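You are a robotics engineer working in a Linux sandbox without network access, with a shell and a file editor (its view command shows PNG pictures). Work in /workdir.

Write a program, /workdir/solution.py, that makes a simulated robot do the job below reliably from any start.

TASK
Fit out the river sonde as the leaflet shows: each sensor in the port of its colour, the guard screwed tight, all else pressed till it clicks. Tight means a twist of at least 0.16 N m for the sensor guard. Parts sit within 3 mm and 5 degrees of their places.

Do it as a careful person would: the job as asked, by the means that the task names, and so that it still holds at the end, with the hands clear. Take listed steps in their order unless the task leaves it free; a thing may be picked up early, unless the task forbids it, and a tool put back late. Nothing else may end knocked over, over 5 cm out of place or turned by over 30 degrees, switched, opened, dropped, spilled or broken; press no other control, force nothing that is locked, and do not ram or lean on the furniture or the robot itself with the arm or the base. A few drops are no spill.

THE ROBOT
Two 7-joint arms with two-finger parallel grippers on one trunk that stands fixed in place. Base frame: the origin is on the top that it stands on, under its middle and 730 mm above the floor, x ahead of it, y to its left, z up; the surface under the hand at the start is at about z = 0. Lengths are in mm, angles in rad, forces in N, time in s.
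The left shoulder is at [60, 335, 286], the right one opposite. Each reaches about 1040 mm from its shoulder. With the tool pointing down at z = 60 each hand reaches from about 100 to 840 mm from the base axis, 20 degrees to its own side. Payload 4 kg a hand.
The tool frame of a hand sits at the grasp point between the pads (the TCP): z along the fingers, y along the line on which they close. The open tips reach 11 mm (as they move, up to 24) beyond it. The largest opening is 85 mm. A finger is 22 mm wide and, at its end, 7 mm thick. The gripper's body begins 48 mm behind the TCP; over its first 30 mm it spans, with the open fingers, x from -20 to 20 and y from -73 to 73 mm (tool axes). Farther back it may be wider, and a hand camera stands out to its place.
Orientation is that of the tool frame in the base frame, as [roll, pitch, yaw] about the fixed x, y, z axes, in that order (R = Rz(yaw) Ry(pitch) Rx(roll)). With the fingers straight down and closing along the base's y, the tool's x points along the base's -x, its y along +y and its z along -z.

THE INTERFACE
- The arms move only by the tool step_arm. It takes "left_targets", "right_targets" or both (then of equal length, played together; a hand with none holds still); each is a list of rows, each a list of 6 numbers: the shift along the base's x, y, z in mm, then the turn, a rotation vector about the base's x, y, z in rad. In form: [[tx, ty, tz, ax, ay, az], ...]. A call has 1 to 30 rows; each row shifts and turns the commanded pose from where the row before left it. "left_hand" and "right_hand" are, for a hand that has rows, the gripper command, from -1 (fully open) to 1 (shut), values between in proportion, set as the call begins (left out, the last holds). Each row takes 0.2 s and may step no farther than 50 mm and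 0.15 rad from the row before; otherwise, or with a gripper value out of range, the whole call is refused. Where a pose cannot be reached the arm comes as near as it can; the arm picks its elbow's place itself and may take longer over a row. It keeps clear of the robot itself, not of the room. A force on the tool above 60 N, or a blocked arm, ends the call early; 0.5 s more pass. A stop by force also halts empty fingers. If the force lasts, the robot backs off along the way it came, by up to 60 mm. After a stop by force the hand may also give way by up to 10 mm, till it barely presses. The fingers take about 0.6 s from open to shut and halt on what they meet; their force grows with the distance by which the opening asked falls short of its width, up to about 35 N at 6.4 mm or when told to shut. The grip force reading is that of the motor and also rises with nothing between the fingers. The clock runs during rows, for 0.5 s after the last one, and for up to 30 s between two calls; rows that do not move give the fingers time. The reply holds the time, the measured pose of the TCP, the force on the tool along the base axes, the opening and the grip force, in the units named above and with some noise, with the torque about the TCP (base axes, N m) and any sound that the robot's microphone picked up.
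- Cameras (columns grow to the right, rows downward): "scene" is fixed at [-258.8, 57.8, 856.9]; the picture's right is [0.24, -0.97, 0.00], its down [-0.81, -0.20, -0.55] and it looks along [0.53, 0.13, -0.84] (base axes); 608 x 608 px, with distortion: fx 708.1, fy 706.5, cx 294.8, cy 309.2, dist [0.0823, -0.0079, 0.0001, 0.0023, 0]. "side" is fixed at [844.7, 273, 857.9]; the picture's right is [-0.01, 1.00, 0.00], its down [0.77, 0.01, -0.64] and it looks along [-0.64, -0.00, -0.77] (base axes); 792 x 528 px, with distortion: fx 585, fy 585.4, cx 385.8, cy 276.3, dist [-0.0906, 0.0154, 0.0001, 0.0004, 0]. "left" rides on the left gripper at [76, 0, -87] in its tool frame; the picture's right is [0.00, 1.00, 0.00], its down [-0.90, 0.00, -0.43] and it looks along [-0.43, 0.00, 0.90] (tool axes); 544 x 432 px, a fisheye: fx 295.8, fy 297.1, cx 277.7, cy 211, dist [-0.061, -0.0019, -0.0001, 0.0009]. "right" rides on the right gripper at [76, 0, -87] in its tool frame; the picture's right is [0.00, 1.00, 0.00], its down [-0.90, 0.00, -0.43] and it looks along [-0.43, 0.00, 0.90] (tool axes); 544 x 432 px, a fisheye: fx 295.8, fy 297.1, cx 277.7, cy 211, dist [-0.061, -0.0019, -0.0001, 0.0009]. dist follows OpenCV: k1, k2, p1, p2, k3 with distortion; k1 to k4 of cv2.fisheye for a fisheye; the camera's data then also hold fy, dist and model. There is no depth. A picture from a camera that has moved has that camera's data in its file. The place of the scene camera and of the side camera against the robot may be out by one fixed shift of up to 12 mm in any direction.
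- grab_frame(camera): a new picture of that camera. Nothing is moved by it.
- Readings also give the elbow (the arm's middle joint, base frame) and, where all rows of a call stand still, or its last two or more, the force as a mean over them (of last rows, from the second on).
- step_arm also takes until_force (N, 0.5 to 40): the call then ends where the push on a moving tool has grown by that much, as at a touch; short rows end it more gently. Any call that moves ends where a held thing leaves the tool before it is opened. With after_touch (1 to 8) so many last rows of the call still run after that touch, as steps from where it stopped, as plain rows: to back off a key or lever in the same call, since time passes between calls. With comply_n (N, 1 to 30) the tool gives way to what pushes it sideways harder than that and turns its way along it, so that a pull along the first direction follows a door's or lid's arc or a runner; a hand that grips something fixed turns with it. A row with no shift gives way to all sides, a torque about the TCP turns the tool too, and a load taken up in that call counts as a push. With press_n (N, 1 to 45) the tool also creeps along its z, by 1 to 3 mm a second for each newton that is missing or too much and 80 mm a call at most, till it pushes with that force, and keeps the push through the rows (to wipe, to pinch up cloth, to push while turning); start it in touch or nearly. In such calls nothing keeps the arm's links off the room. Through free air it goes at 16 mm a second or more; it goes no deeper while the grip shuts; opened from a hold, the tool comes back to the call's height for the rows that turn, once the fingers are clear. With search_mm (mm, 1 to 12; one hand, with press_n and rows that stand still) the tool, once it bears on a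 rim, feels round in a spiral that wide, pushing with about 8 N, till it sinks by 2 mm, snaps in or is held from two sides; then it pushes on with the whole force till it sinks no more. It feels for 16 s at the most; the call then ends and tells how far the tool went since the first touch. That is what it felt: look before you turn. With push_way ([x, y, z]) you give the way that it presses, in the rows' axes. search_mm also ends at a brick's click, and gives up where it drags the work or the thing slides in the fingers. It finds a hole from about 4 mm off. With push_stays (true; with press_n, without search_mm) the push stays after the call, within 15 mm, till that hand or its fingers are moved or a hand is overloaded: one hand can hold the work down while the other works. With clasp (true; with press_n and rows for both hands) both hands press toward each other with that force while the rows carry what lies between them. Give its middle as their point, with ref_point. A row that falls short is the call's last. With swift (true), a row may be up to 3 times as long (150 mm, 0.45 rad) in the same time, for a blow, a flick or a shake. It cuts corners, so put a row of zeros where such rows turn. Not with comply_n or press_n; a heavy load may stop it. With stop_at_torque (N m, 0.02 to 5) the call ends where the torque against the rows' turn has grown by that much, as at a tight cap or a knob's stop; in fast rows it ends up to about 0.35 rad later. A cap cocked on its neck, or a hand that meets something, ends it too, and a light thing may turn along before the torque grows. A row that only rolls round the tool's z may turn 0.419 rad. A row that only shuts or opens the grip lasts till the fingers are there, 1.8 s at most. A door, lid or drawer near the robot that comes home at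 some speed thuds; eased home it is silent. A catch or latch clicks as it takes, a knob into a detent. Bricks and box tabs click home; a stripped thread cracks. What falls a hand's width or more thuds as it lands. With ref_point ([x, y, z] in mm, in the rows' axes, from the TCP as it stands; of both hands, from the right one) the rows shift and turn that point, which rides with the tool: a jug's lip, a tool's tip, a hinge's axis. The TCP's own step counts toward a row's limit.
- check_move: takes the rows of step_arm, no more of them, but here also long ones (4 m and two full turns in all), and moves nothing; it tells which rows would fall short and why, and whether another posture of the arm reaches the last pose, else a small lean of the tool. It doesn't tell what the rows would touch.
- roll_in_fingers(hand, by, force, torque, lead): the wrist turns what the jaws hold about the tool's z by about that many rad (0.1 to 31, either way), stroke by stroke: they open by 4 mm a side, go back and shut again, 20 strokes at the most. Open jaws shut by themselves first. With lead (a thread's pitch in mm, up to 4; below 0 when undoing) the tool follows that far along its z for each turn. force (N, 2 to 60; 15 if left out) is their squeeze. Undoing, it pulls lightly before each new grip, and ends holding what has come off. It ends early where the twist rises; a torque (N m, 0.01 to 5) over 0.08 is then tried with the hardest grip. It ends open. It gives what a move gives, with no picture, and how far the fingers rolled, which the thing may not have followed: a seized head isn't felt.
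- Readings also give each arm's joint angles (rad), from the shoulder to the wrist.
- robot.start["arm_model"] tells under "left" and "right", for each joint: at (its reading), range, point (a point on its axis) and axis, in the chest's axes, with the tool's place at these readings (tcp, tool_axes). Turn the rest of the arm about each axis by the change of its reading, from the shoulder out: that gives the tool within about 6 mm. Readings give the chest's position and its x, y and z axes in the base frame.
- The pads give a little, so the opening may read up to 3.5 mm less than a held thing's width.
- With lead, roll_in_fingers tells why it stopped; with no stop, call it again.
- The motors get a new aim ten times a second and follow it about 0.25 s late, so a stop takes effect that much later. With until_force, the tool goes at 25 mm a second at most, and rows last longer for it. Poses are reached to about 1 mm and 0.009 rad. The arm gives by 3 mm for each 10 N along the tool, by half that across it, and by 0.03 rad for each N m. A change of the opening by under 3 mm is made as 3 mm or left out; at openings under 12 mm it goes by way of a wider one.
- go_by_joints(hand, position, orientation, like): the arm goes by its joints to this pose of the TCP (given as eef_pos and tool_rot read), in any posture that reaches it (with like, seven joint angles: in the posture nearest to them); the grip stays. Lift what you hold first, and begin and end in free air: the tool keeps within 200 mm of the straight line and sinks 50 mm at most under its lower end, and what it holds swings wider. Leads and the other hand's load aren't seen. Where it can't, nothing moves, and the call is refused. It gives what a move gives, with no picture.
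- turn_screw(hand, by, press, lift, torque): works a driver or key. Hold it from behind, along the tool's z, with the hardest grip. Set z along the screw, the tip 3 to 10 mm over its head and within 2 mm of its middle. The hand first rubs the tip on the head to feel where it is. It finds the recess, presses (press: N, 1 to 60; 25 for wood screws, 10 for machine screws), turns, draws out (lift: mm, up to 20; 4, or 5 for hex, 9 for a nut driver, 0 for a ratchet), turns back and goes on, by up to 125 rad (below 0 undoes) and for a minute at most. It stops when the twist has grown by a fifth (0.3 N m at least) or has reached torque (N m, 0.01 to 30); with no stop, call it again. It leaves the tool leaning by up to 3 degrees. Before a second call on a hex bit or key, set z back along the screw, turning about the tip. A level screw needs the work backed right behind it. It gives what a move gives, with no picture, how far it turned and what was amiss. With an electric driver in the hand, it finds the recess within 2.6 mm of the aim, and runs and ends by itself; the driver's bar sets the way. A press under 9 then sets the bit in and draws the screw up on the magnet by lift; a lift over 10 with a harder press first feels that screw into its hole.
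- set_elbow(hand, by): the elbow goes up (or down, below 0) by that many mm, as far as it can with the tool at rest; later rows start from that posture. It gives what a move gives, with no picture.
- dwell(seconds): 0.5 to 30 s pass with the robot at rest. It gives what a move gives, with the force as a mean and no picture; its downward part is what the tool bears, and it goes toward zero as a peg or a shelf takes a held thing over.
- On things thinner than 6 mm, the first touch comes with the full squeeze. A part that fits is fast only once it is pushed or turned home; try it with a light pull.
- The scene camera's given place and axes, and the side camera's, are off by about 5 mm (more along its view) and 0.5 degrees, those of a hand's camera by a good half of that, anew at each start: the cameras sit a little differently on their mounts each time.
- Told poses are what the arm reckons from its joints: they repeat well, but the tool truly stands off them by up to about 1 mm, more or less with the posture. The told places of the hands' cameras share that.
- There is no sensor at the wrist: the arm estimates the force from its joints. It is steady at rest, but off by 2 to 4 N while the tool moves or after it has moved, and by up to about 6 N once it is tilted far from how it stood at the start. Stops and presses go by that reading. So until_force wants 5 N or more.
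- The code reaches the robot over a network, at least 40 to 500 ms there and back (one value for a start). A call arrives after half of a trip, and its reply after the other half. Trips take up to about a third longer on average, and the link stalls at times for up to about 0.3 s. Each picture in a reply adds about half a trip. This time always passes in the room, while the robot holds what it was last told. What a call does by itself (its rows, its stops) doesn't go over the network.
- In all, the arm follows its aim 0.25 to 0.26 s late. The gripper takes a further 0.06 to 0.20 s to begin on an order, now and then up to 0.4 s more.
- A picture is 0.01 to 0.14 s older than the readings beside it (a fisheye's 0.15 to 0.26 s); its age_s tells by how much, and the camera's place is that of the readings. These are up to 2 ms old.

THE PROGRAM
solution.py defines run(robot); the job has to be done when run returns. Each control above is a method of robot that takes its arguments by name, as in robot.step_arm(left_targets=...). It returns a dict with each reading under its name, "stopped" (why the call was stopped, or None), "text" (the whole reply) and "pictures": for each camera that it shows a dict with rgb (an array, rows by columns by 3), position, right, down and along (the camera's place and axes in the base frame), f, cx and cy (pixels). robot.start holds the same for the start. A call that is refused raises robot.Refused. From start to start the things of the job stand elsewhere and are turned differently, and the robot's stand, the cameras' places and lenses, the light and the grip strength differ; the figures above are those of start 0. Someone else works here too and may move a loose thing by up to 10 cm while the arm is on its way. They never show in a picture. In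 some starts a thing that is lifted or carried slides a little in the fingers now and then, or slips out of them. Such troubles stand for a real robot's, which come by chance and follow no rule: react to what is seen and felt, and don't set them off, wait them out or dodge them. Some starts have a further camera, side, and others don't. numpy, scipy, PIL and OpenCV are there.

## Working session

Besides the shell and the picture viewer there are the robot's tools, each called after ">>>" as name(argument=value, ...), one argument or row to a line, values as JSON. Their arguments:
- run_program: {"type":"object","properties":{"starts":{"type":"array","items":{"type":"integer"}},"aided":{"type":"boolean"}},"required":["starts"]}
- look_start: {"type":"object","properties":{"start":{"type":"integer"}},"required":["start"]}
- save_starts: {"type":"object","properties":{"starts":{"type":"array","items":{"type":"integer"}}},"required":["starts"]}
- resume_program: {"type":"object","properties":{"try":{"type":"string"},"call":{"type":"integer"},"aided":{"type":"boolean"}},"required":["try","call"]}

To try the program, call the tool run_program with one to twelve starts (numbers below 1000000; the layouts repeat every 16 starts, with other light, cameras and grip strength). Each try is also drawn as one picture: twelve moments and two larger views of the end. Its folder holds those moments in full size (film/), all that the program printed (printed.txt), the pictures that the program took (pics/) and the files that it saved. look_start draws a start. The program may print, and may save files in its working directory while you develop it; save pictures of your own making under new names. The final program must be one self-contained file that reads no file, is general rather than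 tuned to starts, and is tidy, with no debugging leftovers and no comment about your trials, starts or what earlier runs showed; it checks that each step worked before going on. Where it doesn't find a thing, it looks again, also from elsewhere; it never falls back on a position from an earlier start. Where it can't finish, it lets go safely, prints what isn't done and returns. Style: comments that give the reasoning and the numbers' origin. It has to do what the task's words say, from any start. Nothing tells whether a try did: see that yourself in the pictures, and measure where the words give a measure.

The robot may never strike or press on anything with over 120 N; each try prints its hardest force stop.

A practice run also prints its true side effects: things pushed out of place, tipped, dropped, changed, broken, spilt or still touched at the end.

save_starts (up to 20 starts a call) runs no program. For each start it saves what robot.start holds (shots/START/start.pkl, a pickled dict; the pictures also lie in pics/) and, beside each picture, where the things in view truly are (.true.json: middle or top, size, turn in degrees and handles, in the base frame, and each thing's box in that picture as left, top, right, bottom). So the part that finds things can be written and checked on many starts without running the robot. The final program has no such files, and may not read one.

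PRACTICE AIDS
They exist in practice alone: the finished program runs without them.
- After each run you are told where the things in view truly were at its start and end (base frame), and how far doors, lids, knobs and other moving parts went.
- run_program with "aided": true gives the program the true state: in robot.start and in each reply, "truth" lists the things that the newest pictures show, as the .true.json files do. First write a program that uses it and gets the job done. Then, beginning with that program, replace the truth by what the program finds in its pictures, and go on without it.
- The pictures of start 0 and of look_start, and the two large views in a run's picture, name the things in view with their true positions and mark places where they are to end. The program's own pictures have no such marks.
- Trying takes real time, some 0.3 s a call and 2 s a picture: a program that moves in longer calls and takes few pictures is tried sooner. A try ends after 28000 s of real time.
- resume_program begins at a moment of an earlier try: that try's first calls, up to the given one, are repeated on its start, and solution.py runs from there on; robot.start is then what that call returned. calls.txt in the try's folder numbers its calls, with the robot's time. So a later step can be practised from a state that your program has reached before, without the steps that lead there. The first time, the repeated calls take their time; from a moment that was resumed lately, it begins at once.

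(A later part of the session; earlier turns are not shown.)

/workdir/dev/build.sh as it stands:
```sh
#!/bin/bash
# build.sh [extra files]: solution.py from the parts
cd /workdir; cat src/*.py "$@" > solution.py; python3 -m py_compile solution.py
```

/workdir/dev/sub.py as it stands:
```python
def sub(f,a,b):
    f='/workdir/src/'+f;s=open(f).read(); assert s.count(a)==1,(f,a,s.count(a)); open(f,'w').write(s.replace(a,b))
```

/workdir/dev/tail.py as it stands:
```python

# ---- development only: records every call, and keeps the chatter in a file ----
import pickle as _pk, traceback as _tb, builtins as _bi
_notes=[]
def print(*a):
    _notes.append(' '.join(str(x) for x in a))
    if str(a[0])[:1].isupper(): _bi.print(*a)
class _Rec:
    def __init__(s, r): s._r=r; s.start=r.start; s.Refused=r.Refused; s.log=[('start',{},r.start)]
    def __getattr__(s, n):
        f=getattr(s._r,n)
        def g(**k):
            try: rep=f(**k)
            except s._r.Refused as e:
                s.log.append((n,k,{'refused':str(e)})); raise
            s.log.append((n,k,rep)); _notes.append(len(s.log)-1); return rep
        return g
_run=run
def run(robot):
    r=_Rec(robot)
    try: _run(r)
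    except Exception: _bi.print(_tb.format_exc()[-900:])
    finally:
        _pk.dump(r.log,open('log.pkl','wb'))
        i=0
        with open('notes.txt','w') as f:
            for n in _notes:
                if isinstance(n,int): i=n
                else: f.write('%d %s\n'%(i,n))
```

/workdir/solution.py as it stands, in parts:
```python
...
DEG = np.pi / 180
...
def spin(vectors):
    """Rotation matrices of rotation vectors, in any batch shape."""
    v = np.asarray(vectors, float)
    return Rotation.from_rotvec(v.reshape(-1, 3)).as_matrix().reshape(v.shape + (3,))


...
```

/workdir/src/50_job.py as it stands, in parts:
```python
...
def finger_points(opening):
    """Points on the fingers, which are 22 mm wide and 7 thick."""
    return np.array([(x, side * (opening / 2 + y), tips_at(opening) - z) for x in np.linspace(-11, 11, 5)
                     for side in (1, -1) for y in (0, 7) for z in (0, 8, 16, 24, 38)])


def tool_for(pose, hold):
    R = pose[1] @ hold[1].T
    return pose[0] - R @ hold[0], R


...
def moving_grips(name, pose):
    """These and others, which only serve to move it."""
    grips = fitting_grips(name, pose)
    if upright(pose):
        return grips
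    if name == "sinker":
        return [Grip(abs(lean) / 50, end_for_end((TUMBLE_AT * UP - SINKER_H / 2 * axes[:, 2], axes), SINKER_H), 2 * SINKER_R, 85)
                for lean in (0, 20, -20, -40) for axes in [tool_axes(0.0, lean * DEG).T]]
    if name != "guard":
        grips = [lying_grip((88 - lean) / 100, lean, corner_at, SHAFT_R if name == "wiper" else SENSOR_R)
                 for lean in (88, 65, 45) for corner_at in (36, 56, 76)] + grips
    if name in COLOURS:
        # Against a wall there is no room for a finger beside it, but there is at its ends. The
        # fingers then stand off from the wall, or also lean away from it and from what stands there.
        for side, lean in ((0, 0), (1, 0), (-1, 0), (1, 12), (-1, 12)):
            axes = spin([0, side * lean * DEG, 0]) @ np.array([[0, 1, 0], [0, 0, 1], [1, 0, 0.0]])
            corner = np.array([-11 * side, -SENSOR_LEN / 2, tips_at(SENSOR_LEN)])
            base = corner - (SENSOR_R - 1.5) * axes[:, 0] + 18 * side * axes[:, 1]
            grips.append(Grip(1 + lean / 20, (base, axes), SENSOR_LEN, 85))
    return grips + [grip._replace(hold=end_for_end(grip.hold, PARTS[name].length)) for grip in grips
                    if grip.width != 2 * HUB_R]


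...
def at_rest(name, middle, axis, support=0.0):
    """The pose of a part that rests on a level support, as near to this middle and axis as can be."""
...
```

```bash
cd /workdir; sed -n 381,770p src/50_job.py
```

```text
        fingers = np.vstack([finger_points(opening) for opening in openings])
        points = np.array([p + fingers @ R.T for p, R in tools])
        gap = self.room.distance(points, ignore=(name, "bench")).min(-1) + slack
        return np.where((gap > 1.2) & (points[..., 2].min(-1) > 0), np.clip(5 - gap, 0, None) / 4, np.inf)

    def seat(self, arm, name, angle):
        return at_height(port(arm.sonde, name), PARTS[name].seat), spin(UP * (arm.sonde[1] + angle))

    def ways_on(self, arm, name, hold):
        """Turns of the part on the sonde, the tool's poses for each, and what speaks against them."""
        part = PARTS[name]
        angles = [0.0] if name == "wiper" and from_above(hold) else np.arange(0, 360, 15) * DEG
        tools = [tool_for(self.seat(arm, name, angle), hold) for angle in angles]
        options = [[raised(tool, part.above - part.seat), tool, backed(tool, 70)] for tool in tools]
        return angles, options, self.squeeze_cost(tools, [part.release], name)

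    def takings(self, arm, name, poses, direct):
        """The ways for an arm to take the part in any of these poses and, if `direct`, to
        put it on as it is then held: (cost, index of the pose, grip, the tool's poses, extra cost)."""
        part, ways = PARTS[name], []
        # The room is known to a few millimetres only: where the part lies, there is room.
        points = np.linspace(poses[0][0], along_part(poses[0], part.length), 12)[1:]
        slack = np.clip(min(part.radius, 6) - self.room.distance(points, (name, "bench")).min(), 0, 4) * (not upright(poses[0]))
        for grip in (fitting_grips if direct else moving_grips)(name, poses[0]):
            tools = [tool_for(pose, grip.hold) for pose in poses]
            slopes = np.abs([R[2, 1] for _, R in tools])
            extra = (grip.dislike + np.where(slopes < 0.3, 2 * slopes, np.inf)
                     + self.squeeze_cost(tools, (grip.wide, grip.width), name, slack)
                     + self.squeeze_cost([raised(tool, HOVER) for tool in tools], [85], name)
                     + [2 * sum(np.linalg.norm(p - q) < 10 and abs(R[:, 1] @ S[:, 1]) > 0.9 for q, S in self.misses)
                        for p, R in tools])
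            if direct and np.isfinite(extra).any():
                _, options, against = self.ways_on(arm, name, grip.hold)
                extra += (arm.rate(options, ignore=(name,))[0] + against).min()
            ways += [(k, grip, [raised(tool, HOVER), tool, raised(tool, part.lift)], extra[k])
                     for k, tool in enumerate(tools) if np.isfinite(extra[k])]
        costs = arm.rate([way[2] for way in ways], ignore=(name,))[0] if ways else []
        return [(cost + way[3], *way) for cost, way in zip(costs, ways) if np.isfinite(cost)]

    def approach(self, name):
        """Picks an arm and a grip and goes over the part. Returns the grip, the turn of a round
        part, and whether it can go straight on from there or has to be set aside first."""
        pose = self.loose[name]
        turns = spin(np.arange(0, 1 if name == "wiper" and upright(pose) else 360, 15)[:, None] * DEG * UP)
        for direct in (True, False):
            plans = [(arm, self.takings(arm, name, [(pose[0], pose[1] @ turn) for turn in turns], direct)) for arm in self.arms]
            for arm, ways in sorted((plan for plan in plans if plan[1]),
                                    key=lambda plan: min(way[0] for way in plan[1]) + 0.4 * (plan[0] is not self.arm)):
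                _, indices, grips, options, extra = zip(*ways)
                try:
                    self.use(arm)
                    k = arm.go_to_best(options, np.array(extra), opening=85, ignore=(name,))
                    return grips[k], turns[indices[k]], direct
                except Trouble:
                    pass
        raise Trouble("neither arm can take the %s" % label(name))

    def fetch(self, name):
        """Takes a part and lifts it; says whether it can go straight on."""
        for _ in range(4):
            grip, turn, direct = self.approach(name)
            arm, planned, views = self.arm, self.loose[name], [self.arm.look()]
            self.misses.append(raised(arm.pose, -HOVER))      # until the grip has worked
            pose = self.sight(name, views[0])
            # The plan leaves each joint at least 3 degrees.
            if angle_between(planned[1], pose[1]) < 3 * DEG and np.linalg.norm(pose[0] - planned[0]) < 15:
                break
            self.misses.pop()
        tool = tool_for((pose[0], pose[1] @ turn), grip.hold)
        # Someone may move it until the last moment, and a closer look is a better one.
        arm.move(*raised(tool, 55 if name == "guard" else 38), opening=grip.wide)
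        views.append(arm.look())
        share, pose = self.refit(name, views[1], pose, 2, (4, 3, 2))
        print("close", name, arm.side, round(share, 2), direct, round(grip.dislike, 2), grip.width)
        if share < LEAST_SHARE or name == "guard" and not upright(pose) and right_way_round(views, pose) is not pose:
            raise Trouble("the %s is not as it seemed" % label(name))
        pose = pose[0], pose[1] @ turn
        tool = tool_for(pose, grip.hold)
        arm.settle(at_height(tool[0], arm.pose[0][2]), tool[1])
        if not arm.reach(arm.aim[0] + tool[0] - arm.pose[0]):
            raise Trouble("the fingers met something on their way to the %s" % label(name))
        arm.settle(*tool)
        hold = in_hand(arm.pose, pose)
        self.source, self.grip = pose, grip._replace(hold=hold if grip.width == SENSOR_LEN else squared(hold))
        arm.grip(0)
        if not self.holding():
            raise Trouble("the fingers missed the %s" % label(name))
        self.carry(name, self.grip.hold)
        self.astray.add(name)
        del self.loose[name], self.room.things[name], self.misses[:]
        arm.move(arm.aim[0] + PARTS[name].lift * UP, mm=15)
        self.check_hold(name)
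        return direct

    def carry(self, name, hold):
        """Notes a hold, and the balls that cover the part in it."""
        part, self.hold = PARTS[name], hold
        inset = min(0.8 * part.radius, part.length / 2)
        along = np.linspace(inset, part.length - inset, int(part.length / part.radius) + 1)[:, None]
        self.arm.load = np.c_[along_part(hold, along), np.full(len(along), part.radius + 4)]

    def holding(self):
        """The pads give by up to 3.5 mm, and they reach 3 mm into the guard's windows."""
        return -7 < self.arm.opening - self.grip.width < 3

    def check_hold(self, name):
        if not self.holding():
            raise Trouble("the %s slipped out of the fingers" % label(name))

    def measure_hold(self, name, knocked):
        """Sees how the part now sits. One camera hardly tells a slide from a tilt, but
        left to itself a part only slides downward; a knock on its end tilts it too."""
        view = self.arm.look()
        self.check_hold(name)
        pose, (tcp, tool) = in_room(view.tool, self.grip.hold), view.tool
        axes = np.array([np.cross(tool[:, 1], pose[1][:, 2]), tool[:, 1], pose[1][:, 2]]).T
        pads = tcp + PARTS[name].pads * tool[:, 2]
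        pivot = pads + (pose[0] - pads) @ axes[:, 0] * axes[:, 0]
        brush = name == "wiper" and from_above(self.hold)
        if name == "guard":
            # It was lifted lying, so down was across it, and a pad may sit in a window.
            spread, reaches = [3, 1.5, 3, EXACT, 5 * DEG, EXACT], (16, 8, 4, 2)
        elif upright(self.source):
            spread, reaches = [0.3, 0.4, 3, EXACT, (5 if knocked else 1) * DEG, 0.3 if brush else EXACT], (5, 3, 2)
        else:
            spread, reaches = [1, 0.4, 3, EXACT, 3 * DEG, EXACT], (8, 4, 2)
        fits = []
        for slide in (0, -4, 4, -8, 8):
            guess = pose[0] + slide * axes[:, 2], pose[1]
            if brush:
                guess = guess[0], pose[1] @ spin(UP * brush_turn(view, guess))
            share, found, x = fit_part(name, [view], guess, pivot, axes, spread, reaches, held=True)
            fits.append((share - 0.01 * abs(slide + x[2]), found, x + [0, 0, slide, 0, 0, 0]))
        share, found, x = max(fits, key=lambda f: f[0])
        print("hold", name, round(share, 2), x[:3].round(1), (x[3:] / DEG).round(1))
        if share > 0.25:
            hold = in_hand(view.tool, found)
            self.carry(name, hold if name == "guard" else squared(hold))
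        elif name == "guard":
            raise Trouble("the guard has shifted in the fingers")

    # ---- Setting it down --------------------------------------------------

    def set_down(self, name, poses, against=0.0, then=lambda tool: []):
        """Lowers the held part into the handiest of these poses, from which the tool can go on as `then` says."""
        arm, lift, tools = self.arm, PARTS[name].lift, [tool_for(pose, self.hold) for pose in poses]
        k = arm.go_to_best([[raised(tool, lift), tool] + then(tool) for tool in tools], against)
        arm.settle(*raised(tools[k], lift))
        arm.reach(arm.aim[0] + tools[k][0] - arm.pose[0])
        self.note(name, poses[k])
        return poses[k]

    def let_go(self, opening):
        self.arm.grip(opening)
        self.hold, self.arm.load = None, OPEN_FINGERS

    def leave(self, opening):
        self.let_go(opening)
        self.arm.move(*backed(self.arm.aim, 70))

    def bare_spots(self):
        """Places near the sonde where the bench was seen to be plain for 45 mm all round
        and nothing tall is near, and what speaks against each."""
        area = Area(self.views, self.sonde[0][:2], 300, 48, cell=3)
        plain = area.layer(lambda rgb: 1 - np.linalg.norm(grain(rgb), axis=-1), 0.0)
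        plain = cv2.erode(cv2.GaussianBlur(plain, (0, 0), 1), cv2.getStructuringElement(cv2.MORPH_ELLIPSE, (31, 31)))
        spots, plain = area.points[16::16, 16::16].reshape(-1, 3), plain[16::16, 16::16].ravel()
        gap = self.room.distance(spots, ("bench",))
        cost = (4 * np.clip(0.7 - plain, 0, None) + np.clip(110 - gap, 0, None) / 30
                + np.linalg.norm(spots - self.sonde[0], axis=1) / 300 + 5 * (spots[:, 0] < 150))
        best = np.argsort(cost)[:10]
        print("spots", spots[best, :2].round().tolist(), plain[best].round(2), cost[best].round(1))
        return spots[best], cost[best]

    def set_aside(self, name):
        """Moves the held part to a bare spot, and leaves it so that it can then be taken and put on."""
        spots, costs = self.bare_spots()
        angles = np.arange(0, 360, 30) * DEG
        against = np.repeat(costs, len(angles))
        if name == "sinker" and not upright(self.source):
            return self.turn_over(spots, angles, against)
        poses = [at_rest(name, spot, level(angle) + UP) for spot in spots for angle in angles]
        if name == "sinker":
            poses = [(base, axes @ spin(UP * angle)) for (base, axes), angle in zip(poses, itertools.cycle(angles))]
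        onward = np.full(len(poses), 10.0)
        for arm in self.arms:
            for cost, k, *_ in self.takings(arm, name, poses, direct=True):
                onward[k] = min(onward[k], cost)
        self.set_down(name, poses, against + onward)
        self.leave(self.grip.wide)

    def turn_over(self, spots, angles, against):
        """Tumbles the sinker upright by way of its rim. Before each quarter turn the
        fingers open just enough to swing back round it, so it can't roll away."""
        def swing(tool):
            return tumbling(tool[0] + TUMBLE_AT * tool[1][:, 2], bearing(tool[1][:, 1]) - np.pi / 2, SINKER_H / 2,
                            TUMBLE_LEANS[[2, 0, 3, 6]])

        poses = [end_for_end((spot, spin(UP * angle)), SINKER_H) for spot in spots for angle in angles]
        arm, middle = self.arm, self.set_down("sinker", poses, against, swing)[0]
        heading = bearing(arm.pose[1][:, 1]) - np.pi / 2
        lean = np.arcsin(arm.pose[1][:, 2] @ level(heading))
        del self.loose["sinker"]
        for start, end in ((SINKER_H / 2, SINKER_R), (SINKER_R, SINKER_H / 2)):
            self.let_go(2 * SINKER_R + 8)
            arm.glide(tumbling(middle, heading, start + 0.5, np.linspace(lean, TUMBLE_LEANS[0], 7)))
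            arm.settle(*tumbling(middle, heading, start + 0.5, TUMBLE_LEANS[:1])[0])
            arm.grip(0)
            self.check_hold("sinker")
            # Its edge swings round at 32 mm from its middle.
            arm.glide(tumbling(middle, heading, 40, TUMBLE_LEANS))
            lean = TUMBLE_LEANS[-1]
            arm.reach(arm.aim[0] + tumbling(middle, heading, end + 0.5, [lean])[0][0] - arm.pose[0])
        self.note("sinker", at_rest("sinker", middle, UP))
        self.leave(85)

    # ---- Putting it on ----------------------------------------------------

    def base_z(self):
        return in_room(self.arm.pose, self.hold)[0][2]

    def down_to(self, z):
        """The aim that brings the part's base straight down to this height."""
        return self.arm.aim[0] + (z - self.base_z()) * UP

    def tap(self, name, angle, offset):
        """Lowers the part gently onto its place, `offset` aside, and says whether it went in."""
        arm, part = self.arm, PARTS[name]
        base, axes = self.seat(arm, name, angle)
        side = arm.pose[1][:, 1]
        base = base + offset[0] * np.cross(side, UP) + offset[1] * side
        # A part that misses is stopped on the rim, this far over its seat.
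        rim = SPIGOT_H if name == "sinker" else FACE_Z - part.seat
        arm.settle(*tool_for((at_height(base, part.above), axes), self.hold))
        if arm.reach(self.down_to(part.seat + rim + 7)):
            arm.settle(*tool_for((at_height(base, part.seat + rim + 7), axes), self.hold))
            arm.creep(self.down_to(part.seat - 12), 5.5, 1)
        print("touch", name, round(self.base_z() - part.seat, 1), offset, arm.clicked)
        self.check_hold(name)
        return arm.clicked or self.base_z() < part.seat + 0.55 * rim

    def put_on(self, name):
        arm, part = self.arm, PARTS[name]
        angles, options, against = self.ways_on(arm, name, self.hold)
        angle = angles[arm.go_to_best(options, np.minimum(against, 5))]
        for k, offset in enumerate(TAPS):
            self.measure_hold(name, knocked=k > 0)
            if self.tap(name, angle, offset):
                break
            arm.move(self.down_to(part.above), mm=15)
        else:
            raise Trouble("the %s does not go in" % label(name))
        # The click locks the wiper's turn. Taken from the side, it is only stood in
        # its port, to be taken afresh from above, where its brush can be seen.
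        if name != "wiper" or from_above(self.hold):
            self.placed.append(name)
            # The weakest grip passes on about 25 N; a stiffer catch is pressed from above.
            if name != "guard" and not arm.clicked:
                arm.creep(self.down_to(part.seat - 8), 20, 1)
                print("push", name, round(self.base_z() - part.seat, 1), arm.clicked)
        self.note(name, self.seat(arm, name, angle))
        self.leave(part.release)

    def press(self, name):
        """Presses a part that stands in its place with the shut fingertips."""
        top = PARTS[name].seat + PARTS[name].length + FINGERTIPS
        arm = self.over(name, top + 8, 0)
        arm.creep(arm.aim[0] - 30 * UP, 36, 1)
        proud = arm.pose[0][2] - top
        print("press", name, round(proud, 1), arm.clicked)
        arm.move(*raised(arm.aim, 60))
        # No catch takes over 30 N, so one that is silent now and lets the part sit flush had clicked before.
        if not arm.clicked and abs(proud) > 0.9:
            raise Trouble("the %s does not click" % label(name))

    def over(self, name, z, opening):
        """Brings a hand straight down over a part on the sonde, to this height."""
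        for arm in (self.arm, self.arm.other):
            tools = [(at_height(port(arm.sonde, name), z), tool_axes(heading * DEG)) for heading in range(0, 360, 15)]
            options = [[raised(tool, 70), tool] for tool in tools]
            cost, postures = arm.rate(options, ignore=(name,))
            if np.isfinite(cost.min()):
                break
        self.use(arm)
        # The wrist may have to roll both ways, so its last joint should be near its middle.
        tool = tools[arm.go_to_best(options, np.abs(postures[:, 6]) / 2, opening=opening, ignore=(name,))]
        if not arm.reach(arm.aim[0] + tool[0] - arm.pose[0]):
            raise Trouble("the fingers met the %s too soon" % label(name))
        arm.settle(*tool)
        return arm

    def guard_height(self):
        """Where the guard's foot is on the sonde, from its outline."""
        pose = at_height(self.arm.sonde[0], (GUARD_REST_Z + GUARD_HOME_Z) / 2), np.eye(3)
        share, pose, _ = fit_part("guard", [self.arm.look()], pose, pose[0], np.eye(3),
                                  [0.3, 0.3, 6, EXACT, EXACT, EXACT], (8, 4, 2))
        print("guard", round(share, 2), pose[0].round(1))
        return pose[0][2] if share > 0.25 else np.inf

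    def screw(self):
        """Takes the guard by its top band from above and screws it down."""
        arm = self.over("guard", GUARD_REST_Z + GUARD_LEN - 1, 85)
        # One call rolls some two and a half turns, and the thread has three.
        for _ in range(3):
            reply = arm.call("roll_in_fingers", hand=arm.side, by=31, torque=0.25, lead=THREAD_PITCH)
            arm.aim = arm.pose
            print("roll", reply["stopped"])
            if reply["stopped"]:
                break
        else:
            raise Trouble("the guard turns without coming tight")
        # A last twist, well over the 0.16 N m asked, makes sure. The open hand first gets room for it.
        if arm.chain.high[6] - arm.chain.signs[6] * arm.q[6] < 0.6:
            arm.step([[0, 0, 0, 0, 0, 0.1]] * 6, opening=85)
        arm.grip(0)
        reply = arm.step([[0, 0, 0, 0, 0, -0.02]] * 25, stop_at_torque=0.5)
        print("tight", reply["stopped"], reply[arm.side + "_ft_torque"])
        arm.grip(85)
        arm.move(*raised(arm.aim, 75))
        if not reply["stopped"] or self.guard_height() > GUARD_HOME_Z + 3:
            raise Trouble("the guard does not come tight on the sonde's shoulder")

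    # ---- The whole ----------------------------------------------------------

    def back_off(self, name):
        """After a trouble: straight up into free air, and whatever is still held goes back."""
        arm = self.arm
        self.loose.pop(name, None)
        if self.hold is not None and not self.holding():
            base = in_room(arm.pose, self.hold)[0]
            self.hold, arm.load, self.last_seen[name] = None, OPEN_FINGERS, at_height(base, 0)
            # Over a hole the wiper may well have dropped straight in, and it shows little from afar there.
            for hole in (self.source, self.seat(arm, name, 0.0)):
                if name == "wiper" and upright(hole) and np.linalg.norm((base - hole[0])[:2]) < 10:
                    self.note(name, hole)
        if self.hold is None:
            arm.grip(max(arm.opening, PARTS[name].release))
        arm.move(at_height(arm.pose[0], max(arm.pose[0][2], 290)), mm=15)
        if self.hold is not None:
            self.set_down(name, [self.source])
            self.leave(self.grip.wide)

    def attempt(self, name):
        troubled = False
        for _ in range(12):
            try:
                if troubled:
                    self.back_off(name)
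                troubled = False
                if name not in self.placed and name not in self.loose:
                    self.seek(name)
                if name not in self.placed:
                    direct = self.fetch(name)
                    self.arm.clicked = self.arm.other.clicked = False
                    (self.put_on if direct else self.set_aside)(name)
                if name in self.placed:
                    if name == "guard":
                        self.screw()
                    elif not self.arm.clicked:
                        self.press(name)
                    self.arm.clicked = self.arm.other.clicked = False
                    return self.done.append(name)
            except Trouble as trouble:
                print("Trouble:", trouble)
                troubled = True
        raise Trouble("the %s could not be fitted" % label(name))

    def work(self):
        views = self.first_look()
        for arm in self.arms[::-1]:
            views += self.measure_sonde(arm)
        self.take_stock(views)
        for name in PARTS:
            self.attempt(name)
        self.arm.move(*raised(self.arm.aim, 60))


def run(robot):
    job = Job(robot)
    try:
        job.work()
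        print("The sonde is fitted out.")
    except Trouble as trouble:
        print("Not done:", trouble)
```

```bash
cd /workdir/dev; cat k3.py; cat kin.py; cat sub.py e2.py logs.py
```

```text
"""Planning alone for one fallen part; draws the cases that fail."""
import kin,sys,numpy as np,cv2
from kin import S,LAY,Fake,fallen
from logs import sheet
def setup(n,name):
    L=LAY[n%16];F=Fake(S,n%16);job=S.Job(F);S.print=lambda *a:0
    job.room.leaflet,job.room.bench=L['leaflet'],(L['sonde'][0],S.level(L['sonde'][1]));job.note_sonde(L['sonde'])
    for a in job.arms: a.sonde=L['sonde']
    job.holder=L['holder'];job.room.things['holder']=S.Body(*L['holder'],S.HOLDER_HALF,0,37)
    order=list(S.PARTS)
    for k,p in enumerate(['green','red','blue','yellow','wiper']): job.note(p,(S.slot(L['holder'],k),np.eye(3)))
    job.note('guard',L['guard']);job.note('sinker',L['sinker'])
    for p in order[:order.index(name)]: job.placed.append(p);job.note(p,job.seat(job.arm,p,0))
    job.astray.add(name);return job,F
def plan(job,name):
    pose=job.loose[name];turns=S.spin(np.arange(0,360,15)[:,None]*S.DEG*S.UP)
    for d in(True,False):
        w=sum((job.takings(a,name,[(pose[0],pose[1]@t) for t in turns],d) for a in job.arms),[])
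        if w: return 'D' if d else 'E' if min(w,key=lambda x:x[0])[2].width==80 else 'A'
    return '-'
def picture(job,name):
    x,y=np.meshgrid(np.arange(600,-100,-2.5),np.arange(450,-300,-2.5),indexing='ij');im=np.full(x.shape+(3,),255,np.uint8)
    for z,c in((6,200),(30,150),(80,90)): im[job.room.distance(np.stack([x,y,0*x+z],-1),(name,'bench'))<0]=c
    px=lambda p:(int((450-p[1])/2.5),int((600-p[0])/2.5));p=job.loose[name];P=S.PARTS[name]
    cv2.line(im,px(p[0]),px(S.along_part(p,P.length)),(255,0,0),max(2,int(P.radius*.8)));cv2.circle(im,px(p[0]),2,(0,0,255),-1)
    for s in(335,-335): cv2.circle(im,px((60,s)),20,(0,0,0),-1)
    return im
def one(a):
    n,name=a;job,F=setup(n,name);job.note(name,fallen(job,name,np.random.default_rng(n)));r=plan(job,name)
    return r,picture(job,name) if r=='-' else None
if __name__=='__main__':
    from multiprocessing import Pool
    ims=[]
    for name in sys.argv[2:]:
        with Pool(2) as p: R=p.map(one,[(n,name) for n in range(int(sys.argv[1]))])
        s=''.join(r for r,_ in R);print(name,s,{c:s.count(c) for c in 'DAE-'});ims+=[i for _,i in R if i is not None][:12]
    sheet(ims[:24],6,'o.png')
"""The whole job on a kinematic stand-in, perception stubbed: do the routes exist?"""
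import sys,pickle,time,types,numpy as np
sys.path[:0]=['/workdir','/workdir/dev']
import solution as S
from fake import Fake
np.set_printoptions(precision=2,suppress=True,linewidth=170)
LAY=pickle.load(open('/workdir/dev/layouts.pkl','rb'))
for n in (0,8,10):
    b,R=LAY[n]['guard'];LAY[n]['guard']=(b+122*R[:,2],R@np.diag([1.,-1,-1]))
def foot(L):
    "capsules (a,b,r) of the things"
    m=L['sonde'][0];f,i=L['leaflet'];y=np.cross(S.UP,i);g,R=L['guard']
    return dict(sonde=[(m-20*S.level(L['sonde'][1]+np.pi/2),m+20*S.level(L['sonde'][1]+np.pi/2),60)],leaflet=[(f+d*i-190*y,f+d*i+190*y,25) for d in(22,60,100,140)],
      holder=[(S.slot(L['holder'],0),S.slot(L['holder'],4),26)],guard=[(g+20*R[:,2],g+102*R[:,2],33)],sinker=[(L['sinker'][0],L['sinker'][0],29)],
      trunk=[(np.array([0,0,0.]),np.array([0,0,0.]),65)],cols=[(np.array([60,s,0.]),np.array([60,s,0.]),75) for s in(335,-335)])
def free(L,name,gap=12):
    F=foot(L);P=np.vstack([np.linspace(a,b,20) for a,b,r in F[name]])[:,:2];r0=F[name][0][2]
    m,an=L['sonde'];d=(P-m[:2])@S.level(an)[:2]
    return d.min()>-210 and all((S.to_segment(P,a[:2],b[:2])-r-r0).min()>gap for k in F if k!=name for a,b,r in F[k])
def layout(n):
    L=dict(LAY[n%16])
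    if n<16: return L
    g=np.random.default_rng(n)
    for name in g.permutation(['holder','guard','sinker'])[:1 if n<1000 else 3]:
        for _ in range(200):
            M=dict(L);d=g.uniform(30,100)*S.level(g.uniform(0,6.3))
            if name=='holder': M[name]=(L[name][0]+d,L[name][1]+g.uniform(-.3,.3))
            elif name=='sinker': M[name]=(L[name][0]+d,L[name][1])
            else:
                b,R=L[name];R2=S.spin(S.UP*g.uniform(-3.1,3.1)*(n>=1000))@R;M[name]=(b+61*R[:,2]+d-61*R2[:,2],R2)
            if free(M,name): L=M;break
    return L
class V:
    def __init__(s,p,arm): s.arm=arm;s.tool=arm.pose;s.place=S.in_room(s.tool,arm.camera)[0]
import os
FALL=os.environ.get('FALL','')
_Area=S.Area
class Ar(_Area):
    def layer(s,f,z): return np.ones(s.points.shape[:2],np.float32)
def fallen(job,name,g):
    m=job.sonde[0];P=S.PARTS[name]
    while True:
        c=m+g.normal(0,110,3)+[-20,0,0];an=g.uniform(0,6.3)
        if name=='sinker': pose=S.at_rest(name,c,-S.UP)
        else: pose=S.at_rest(name,c,S.level(an))
        if name!='sinker' and g.random()<.35:
            b=job.room.things[g.choice(['holder','plate'])];k=int(g.integers(2)) if b.top<20 else 1;sg=g.choice([-1,1])
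            off=np.zeros(3);off[k]=sg*(b.half[k]+P.radius+g.uniform(0,6));off[1-k]=g.uniform(-1,1)*b.half[1-k]
            pose=S.at_rest(name,b.middle+S.spin(S.UP*b.angle)@off,S.level(b.angle+(k==0)*np.pi/2+g.choice([0,np.pi])))
        pts=np.linspace(pose[0],S.along_part(pose,P.length),20)
        if name in('guard',): pts=pts[4:-4]
        cols=min(np.linalg.norm(pts[:,:2]-[60,s],axis=1).min() for s in(335,-335))
        if job.room.distance(pts,(name,'bench')).min()>=P.radius-.01 and cols>60+P.radius and pts[:,0].min()>20: return pose
def play(n,verbose=False):
    L=layout(n%16 if FALL else n);F=Fake(S,n%16);msgs=[];g=np.random.default_rng(n)
    S.print=lambda *a:(print(*a) if verbose else 0,msgs.append(' '.join(map(str,a))) if str(a[0])[0].isupper() else None)
    S.View=V;S.Area=Ar;S.Job.masked=lambda s,v:v
    S.search_sonde=lambda a:(1,L['sonde']);S.search_leaflet=lambda a,b:(1,L['leaflet']);S.search_holder=lambda a,b:(1,L['holder'])
    S.sort_sensors=lambda a,h:['green','red','blue','yellow']
    S.search_guard=lambda a:(1,L['guard']);S.search_sinker=lambda a:(1,L['sinker']);S.right_way_round=lambda v,p:p
    def cal(arm,v,s): arm.sonde=L['sonde'];return 1
    S.calibrate=cal
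    if not hasattr(S.Arm,'_cr'): S.Arm._cr=S.Arm.creep;S.Job._att=S.Job.attempt;S.Job._note=S.Job.note;S.Job._fetch=S.Job.fetch
    true={}
    def note(s,name,pose): true[name]=pose;s._note(name,pose)
    S.Job.note=note
    S.Job.find_fallen=lambda s,name,*a:s.note(name,true[name])
    def sight(s,name,*a):
        p=s.loose[name]
        if name=='wiper' and S.upright(p) and name in s.astray and not hasattr(s,'spun'): s.spun=1;s.note(name,(p[0],S.spin(S.UP*g.uniform(0,6.3))))
        return s.loose[name]
    S.Job.sight=sight
    S.fit_part=lambda name,views,pose,*a,**k:(1,pose,np.zeros(6))
    S.brush_turn=lambda *a:0
    S.Job.holding=lambda s:True
    def cr(s,p,force=8,mm=5):
        if job.hold is not None and force!=8:
            z=job.base_z()+p[2]-s.aim[0][2];seat=S.PARTS[job.cur].seat
            s.move(job.down_to(max(z,seat)));s.clicked=force>15 and job.cur!='sinker';return z<seat
        s.clicked|=force>30;return s._cr(p,force,mm)
    S.Arm.creep=cr
    def fetch(s,name):
        d=s._fetch(name);arms.append(s.arm.side[0]+('' if d else 'E' if s.grip.width==80 else 'A'));return d
    S.Job.fetch=fetch
    def att(s,name,*a):
        s.cur=name;arms.append(' '+name[:2]+':')
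        if FALL and (FALL=='all' or name in FALL):
            s.astray.add(name);p=fallen(s,name,g);s.note(name,p)
            try: s._att(name)
            except S.Trouble:
                arms.append('FAIL'+str((S.along_part(p,S.PARTS[name].length/2)[:2].round().tolist(),round(S.bearing(p[1][:,2])/S.DEG))));del msgs[-11:]
                s.hold=None;s.arm.load=S.OPEN_FINGERS;s.placed.append(name);s.note(name,s.seat(s.arm,name,0))
        else: s._att(name)
    S.Job.attempt=att;arms=[]
    S.Job.guard_height=lambda s,*a:68
    job=S.Job(F);t=time.time()
    try: job.work();ok='ok'
    except S.Trouble as e: ok='FAIL '+str(e)
    return job,F,f"{n} {ok} {''.join(arms)} t={F.r['t']:.0f} jumps={F.jumps} cpu={time.time()-t:.0f} {[m[9:] for m in msgs] or ''}"
def one(n): return play(n)[2]
if __name__=='__main__':
    from multiprocessing import Pool
    ns=[]
    for a in sys.argv[1:]: ns+=list(range(*map(int,a.split(':')))) if ':' in a else [int(a)]
    with Pool(2) as p:
        for r in p.imap(one,ns): print(r[:400],flush=True)
def sub(f,a,b):
    f='/workdir/src/'+f;s=open(f).read(); assert s.count(a)==1,(f,a,s.count(a)); open(f,'w').write(s.replace(a,b))
from sub import sub
import re
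def between(f,a,b,new):
    f='/workdir/src/'+f;s=open(f).read();i=s.index(a);j=s.index(b,i) if b else len(s);open(f,'w').write(s[:i]+new+s[j:])
if __name__=='__main__':
  sub('20_view.py','reaches=(6, 3, 2), start=None):','reaches):')
  sub('20_view.py','x = np.zeros(len(spread)) if start is None else np.asarray(start, float)','x = np.zeros(len(spread))')
  between('30_find.py','def fit_part(','def calibrate','''def turned(pose, pivot, turn):
    return pivot + spin(turn) @ (pose[0] - pivot), spin(turn) @ pose[1]


def fit_part(name, views, pose, pivot, axes, spread, free, reaches=(8, 4, 2)):
    """Fits a pose that may shift along the given axes and turn round them at the pivot."""
    def moved(x):
        base, part_axes = turned(pose, pivot, axes @ x[3:])
        return base + axes @ x[:3], part_axes

    x, share = fit(lambda x: [o for view in views for o in outlines_of(name, view, moved(x), free)], spread, reaches)
    return share, moved(x), x


''')
  sub('10_geo.py','''def tool_axes(''','''def angle_between(a, b):
    return np.linalg.norm(turn_between(a, b))


def tool_axes(''')
  s=open('/workdir/src/40_arm.py').read()
  s=s.replace('np.linalg.norm(turn_between(R, self.pose[1]))','angle_between(R, self.pose[1])').replace('np.linalg.norm(turn_between(self.pose[1], R))','angle_between(R, self.pose[1])').replace('np.linalg.norm(turn_between(R[keep[-1]], R[k + 1]))','angle_between(R[keep[-1]], R[k + 1])')
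  open('/workdir/src/40_arm.py','w').write(s)
  between('50_job.py','    def fetch(','    @staticmethod','''    def fetch(self, name):
        part = PARTS[name]
        for _ in range(4):
            hold, turn = self.approach(name)
            arm, planned, views = self.arm, self.loose[name], [self.arm.look()]
            pose = self.sight(name, views[0])
            # The plan leaves each joint at least 3 degrees.
            if angle_between(planned[1], pose[1]) < 3 * DEG and np.linalg.norm(pose[0] - planned[0]) < 15:
                break
        tool = tool_for((pose[0], pose[1] @ turn), hold)
        # Someone may move it until the last moment, and a closer look is a better one.
        arm.move(*raised(tool, 55 if name == "guard" else 38), opening=part.wide)
        views.append(arm.look())
        pivot = pose[0] + part.grip_at * pose[1][:, 2]
        spread = [2, 2, EXACT, EXACT, EXACT, 0.1 if name in ("guard", "wiper") else EXACT]
        share, pose, x = fit_part(name, views[1:], pose, pivot, np.eye(3), spread, False, (4, 3, 2))
        print("close", name, arm.side, round(share, 2), x.round(2))
        if share < 0.25 or name == "guard" and right_way_round(views, pose) is not pose:
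            raise Trouble("the %s is not as it seemed" % label(name))
        pose = pose[0], pose[1] @ turn
        tool = tool_for(pose, hold)
        arm.settle(at_height(tool[0], arm.pose[0][2]), tool[1])
        if not arm.reach(arm.aim[0] + tool[0] - arm.pose[0]):
            raise Trouble("the fingers met something on their way to the %s" % label(name))
        arm.settle(*tool)
        self.source, hold = pose, in_hand(arm.pose, pose)
        if not self.has(name, arm.grip(0)):
            raise Trouble("the fingers missed the %s" % label(name))
        self.taken = squared(hold)
        self.carry(name, self.taken)
        del self.loose[name], self.room.things[name]
        self.slots = [None if other == name else other for other in self.slots]
        arm.move(arm.aim[0] + part.lift * UP, mm=15)
        self.check_hold(name)

    def carry(self, name, hold):
        """Notes a hold, and the balls that cover the part in it."""
        part, self.hold = PARTS[name], hold
        inset = min(0.8 * part.radius, part.length / 2)
        along = np.linspace(inset, part.length - inset, int(part.length / part.radius) + 1)[:, None]
        self.arm.load = np.c_[hold[0] + along * hold[1][:, 2], np.full(len(along), part.radius + 4)]

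''')
  between('50_job.py','    def measure_hold(','    # ---- Putting it on','''    def measure_hold(self, name, knocked):
        """Sees how the part now sits. One camera hardly tells a slide from a tilt, but
        left to itself a part only slides downward; a knock on its end tilts it too."""
        view = self.arm.look()
        self.check_hold(name)
        pose, (tcp, tool) = in_room(view.tool, self.taken), view.tool
        axes = np.array([np.cross(tool[:, 1], pose[1][:, 2]), tool[:, 1], pose[1][:, 2]]).T
        pads = tcp + PARTS[name].pads * tool[:, 2]
        pivot = pads + (pose[0] - pads) @ axes[:, 0] * axes[:, 0]
        if name == "guard":
            # It was lifted lying, so down was across it, and a pad may sit in a window.
            spread, reaches = [3, 1.5, 3, EXACT, 5 * DEG, EXACT], (16, 8, 4, 2)
        else:
            spread, reaches = [0.3, 0.4, 3, EXACT, (5 if knocked else 1) * DEG, 0.3 if name == "wiper" else EXACT], (5, 3, 2)
        guesses = [(slide, 0) for slide in (0, -4, 4, -8, 8)]
        guesses += [(0, tilt) for tilt in (-10, 10, -20, 20, -30, 30, -40, 40) if name == "guard" or knocked]
        fits = []
        for slide, tilt in guesses:
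            base, part_axes = turned(pose, pivot, tilt * DEG * axes[:, 1])
            guess = base + slide * axes[:, 2], part_axes
            if name == "wiper":
                guess = guess[0], part_axes @ spin(UP * brush_turn(view, guess))
            share, found, x = fit_part(name, [view], guess, pivot, axes, spread, True, reaches)
            fits.append((share - 0.01 * abs(slide + x[2]) - 0.005 * abs(tilt), found, x + [0, 0, slide, 0, tilt * DEG, 0]))
        share, found, x = max(fits, key=lambda f: f[0])
        print("hold", name, round(share, 2), x[:3].round(1), (x[3:] / DEG).round(1))
        if share > 0.25:
            hold = in_hand(view.tool, found)
            self.carry(name, hold if name == "guard" else squared(hold))
        elif name == "guard":
            raise Trouble("the guard has shifted in the fingers")

''')
  between('50_job.py','    def lower(','    def press(','''    def down_to(self, z):
        """The aim that brings the part's base straight down to this height."""
        return self.arm.aim[0] + (z - self.base_z()) * UP

    def tap(self, name, angle, offset):
        """Lowers the part gently onto its place, `offset` aside, and says whether it went in."""
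        arm, part = self.arm, PARTS[name]
        base, axes = self.seat(arm, name, angle)
        side = arm.pose[1][:, 1]
        base = base + offset[0] * np.cross(side, UP) + offset[1] * side
        # A part that misses is stopped on the rim, this far over its seat.
        rim = SPIGOT_H if name == "sinker" else FACE_Z - part.seat
        arm.settle(*tool_for((at_height(base, part.above), axes), self.hold))
        if arm.reach(self.down_to(part.seat + rim + 7)):
            arm.settle(*tool_for((at_height(base, part.seat + rim + 7), axes), self.hold))
            arm.creep(self.down_to(part.seat - 12), 5.5, 1)
        print("touch", name, round(self.base_z() - part.seat, 1), offset, arm.clicked)
        self.check_hold(name)
        return arm.clicked or self.base_z() < part.seat + 0.55 * rim

    def line_up(self, name):
        """Carries the part over its place; returns the turn that it has there, and the hold planned for."""
        angles, options, against = self.ways_on(self.arm, name, self.hold)
        return angles[self.arm.go_to_best(options, np.minimum(against, 5))], self.hold

    def put_on(self, name):
        arm, part = self.arm, PARTS[name]
        angle, planned = self.line_up(name)
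        arm.clicked = False
        for k, offset in enumerate(TAPS):
            self.measure_hold(name, knocked=k > 0)
            if angle_between(planned[1], self.hold[1]) > 8 * DEG:
                angle, planned = self.line_up(name)
                self.measure_hold(name, knocked=k > 0)
            if self.tap(name, angle, offset):
                break
            arm.move(self.down_to(part.above), mm=15)
        else:
            raise Trouble("the %s does not go in" % label(name))
        # The weakest grip passes on about 25 N; a stiffer catch is pressed from above.
        if name != "guard" and not arm.clicked:
            arm.creep(self.down_to(part.seat - 8), 20, 1)
            print("push", name, round(self.base_z() - part.seat, 1), arm.clicked)
        self.placed.append(name)
        self.note(name, self.seat(arm, name, angle))
        self.let_go(part.release)

    def put_back(self, name):
        """Sets the part down as it was found."""
        arm, tool = self.arm, tool_for(self.source, self.hold)
        arm.go_to_best([[raised(tool, PARTS[name].lift), tool]])
        arm.settle(*raised(tool, PARTS[name].lift))
        arm.reach(arm.aim[0] + tool[0] - arm.pose[0])
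        self.note(name, self.source)
        self.let_go(PARTS[name].wide)

''')
  sub('50_job.py','''        if arm.creep(arm.aim[0] + tool[0] - arm.pose[0]):
            raise Trouble("the fingers met the %s too soon"''','''        if not arm.reach(arm.aim[0] + tool[0] - arm.pose[0]):
            raise Trouble("the fingers met the %s too soon"''')
  between('50_job.py','    def screw(','    # ---- The whole','''    def screw(self):
        """Takes the guard by its top band from above and screws it down."""
        arm = self.over("guard", GUARD_REST_Z + GUARD_LEN - 1, 85)
        # One call rolls some two and a half turns, and the thread has three.
        for _ in range(3):
            reply = arm.call("roll_in_fingers", hand=arm.side, by=31, torque=0.25, lead=THREAD_PITCH)
            arm.aim = arm.pose
            print("roll", reply["stopped"])
            if reply["stopped"]:
                break
        else:
            raise Trouble("the guard turns without coming tight")
        # A last twist, well over the 0.16 N m asked, makes sure. The open hand first gets room for it.
        arm.step([[0, 0, 0, 0, 0, 0.1]] * 6 * (arm.chain.slack(arm.q) < 0.6) + STILL, opening=85)
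        arm.grip(0)
        reply = arm.step([[0, 0, 0, 0, 0, -0.02]] * 25, stop_at_torque=0.5)
        print("tight", reply["stopped"], reply[arm.side + "_ft_torque"])
        arm.grip(85)
        arm.move(*raised(arm.aim, 75))
        if not reply["stopped"] or self.guard_height() > GUARD_HOME_Z + 3:
            raise Trouble("the guard does not come tight on the sonde's shoulder")

''')
  between('50_job.py','    def back_off(','    def work(','''    def back_off(self, name):
        """After a trouble: straight up into free air, and whatever is still held goes back."""
        arm = self.arm
        if self.hold is not None and not self.has(name, arm.opening):
            self.hold, arm.load = None, OPEN_FINGERS
            self.lost[name] = at_height(arm.pose[0], 0)
        if self.hold is None:
            arm.grip(max(PARTS[name].wide, arm.opening))
        arm.move(at_height(arm.pose[0], max(arm.pose[0][2], 290)), mm=15)
        if self.hold is not None:
            self.put_back(name)

    def attempt(self, name):
        for trial in range(6):
            try:
                if trial:
                    self.back_off(name)
                if name not in self.placed:
                    if trial or name not in self.loose:
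                        self.seek(name)
                    self.fetch(name)
                    self.put_on(name)
                if name == "guard":
                    self.screw()
                elif not self.arm.clicked:
                    self.press(name)
                return self.done.append(name)
            except Trouble as trouble:
                print("Trouble:", trouble)
        raise Trouble("the %s could not be fitted" % label(name))

''')
  sub('50_job.py','''        self.source = None        # the tool's pose where it took that part
        self.taken = None         # and that hold as it was at the grip
''','''        self.taken = None         # that hold as it was at the grip
        self.source = None        # and the pose in which that part was found
        self.lost = {}            # where parts slipped out of the hand
''')
  sub('50_job.py','filled = [name in self.loose for name in self.slots] or [True] * 5','filled = [name is not None for name in self.slots] or [True] * 5')
  sub('50_job.py','''        if name == "guard":
            pose = right_way_round([view], pose)
        self.note(name, pose)
''','''        if name == "guard":
            pose = right_way_round([view], pose)
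        self.note(name, pose)
''')
import pickle,glob,numpy as np,cv2
def load(run): return pickle.load(open(f'/workdir/runs/{run}/log.pkl','rb'))
def pics(log):
    "(index, camera, picture, reply with the last readings)"
    out=[];rd={}
    for i,(n,k,r) in enumerate(log):
        rd.update({a:b for a,b in r.items() if a!='pictures'})
        if n=='grab_frame': out.append((i,k['camera'],r['pictures'][k['camera']],dict(rd)))
    return out
def sheet(ims,cols,path,scale=1):
    h=max(i.shape[0] for i in ims);w=max(i.shape[1] for i in ims)
    ims=[np.pad(i,((0,h-i.shape[0]),(0,w-i.shape[1]),(0,0))) for i in ims]
    while len(ims)%cols: ims.append(ims[0]*0)
    im=np.vstack([np.hstack(ims[k:k+cols]) for k in range(0,len(ims),cols)])
    if scale!=1: im=cv2.resize(im,None,fx=scale,fy=scale,interpolation=cv2.INTER_AREA if scale<1 else cv2.INTER_CUBIC)
    cv2.imwrite(path,im[...,::-1])
def survey(n): return load(glob.glob(f'/workdir/runs/01[12]_start{n}')[0].split('/')[-1])
def show(log,a=0,b=None,name=None):
    for i,(n,k,r) in list(enumerate(log))[a:b]:
        if n in('check_move','start'): continue
        s=k.get('hand') or k.get('camera') or ('left' if 'left_targets' in k else 'right')
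        if n=='grab_frame': print(i,'look',s); continue
        o={a:(round(v,2) if isinstance(v,float) else v) for a,v in k.items() if 'targets' not in a and a not in('hand','like','position','orientation')}
        t=k.get(s+'_targets'); d=(len(t),np.sum(t,0).round(1)[:3].tolist()) if t else n
        tr=[(x['centre'],x['yaw'],x['tilt']) for x in r.get('truth',[]) if name and name in x['name'] and 'holder' not in x['name']]
        print(i,s[0],d,o or '','->',r.get('refused') or (r.get('t'),r[s+'_eef_pos'],'F',r[s+'_wrist_force'],'w',r[s+'_opening']),r.get('heard') or '',(r.get('stopped') or '')[:70],tr or '')
```

```bash
cd /workdir/dev; export OMP_NUM_THREADS=1; python3 - <<'E'
from sub import sub
sub('50_job.py','axes = spin([0, side * lean * DEG, 0]) @','axes = spin([0, -side * lean * DEG, 0]) @')
E
./build.sh dev/tail.py; python3 - <<'E'
import sys;sys.path.insert(0,'/workdir')
import solution as S,numpy as np
np.set_printoptions(precision=1,suppress=True)
pose=S.at_rest('red',np.zeros(3),np.array([0,1.,0]))
for g in S.moving_grips('red',pose):
    if g.width==80:
        t=S.tool_for(pose,g.hold);P=t[0]+S.finger_points(80)@t[1].T
        print(g.dislike,t[0],t[1][:,2],P.min(0),P.max(0))
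E
time python3 k3.py 48 yellow green guard wiper
```

```text
1.0 [ 0.   0.  14.1] [ 0.  0. -1.] [-11.  -47.    1.5] [11.  47.  39.5]
1.0 [ 7.   0.  14.1] [ 0.  0. -1.] [ -4.  -47.    1.5] [18.  47.  39.5]
1.0 [-7.   0.  14.1] [ 0.  0. -1.] [-18.  -47.    1.5] [ 4.  47.  39.5]
1.6 [ 9.9 -0.  16.1] [-0.2  0.  -1. ] [ -3.5 -47.    1.5] [25.9 47.  43.2]
1.6 [-9.9 -0.  16.1] [ 0.2  0.  -1. ] [-25.9 -47.    1.5] [ 3.5 47.  43.2]
1.0 [ 0.   0.  14.1] [ 0.  0. -1.] [-11.  -47.    1.5] [11.  47.  39.5]
1.0 [-7.   0.  14.1] [ 0.  0. -1.] [-18.  -47.    1.5] [ 4.  47.  39.5]
1.0 [ 7.   0.  14.1] [ 0.  0. -1.] [ -4.  -47.    1.5] [18.  47.  39.5]
1.6 [-9.9 -0.  16.1] [ 0.2  0.  -1. ] [-25.9 -47.    1.5] [ 3.5 47.  43.2]
1.6 [ 9.9 -0.  16.1] [-0.2  0.  -1. ] [ -3.5 -47.    1.5] [25.9 47.  43.2]
yellow D-AEAAD-DAEE-EDADEEEDDADDAAD-AAEAEADDEEEEDDA-D-E {'D': 15, 'A': 13, 'E': 14, '-': 6}
green D-AEDAA-DA-E-EAADEEEDAADAAAA-AAEAAAED-EEEDDA-D-E {'D': 10, 'A': 18, 'E': 12, '-': 8}
guard D-D-D-D---D--D-AD-D--D-DDDDD-D---DDDDDDDDDDADDA- {'D': 27, 'A': 3, 'E': 0, '-': 18}
wiper D-ADD-DDA-D----AA-A-ADADADAD-A--ADADD-----DA-D-- {'D': 15, 'A': 13, 'E': 0, '-': 20}
real	1m33.906s
user	2m56.244s
sys	0m2.785s
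```

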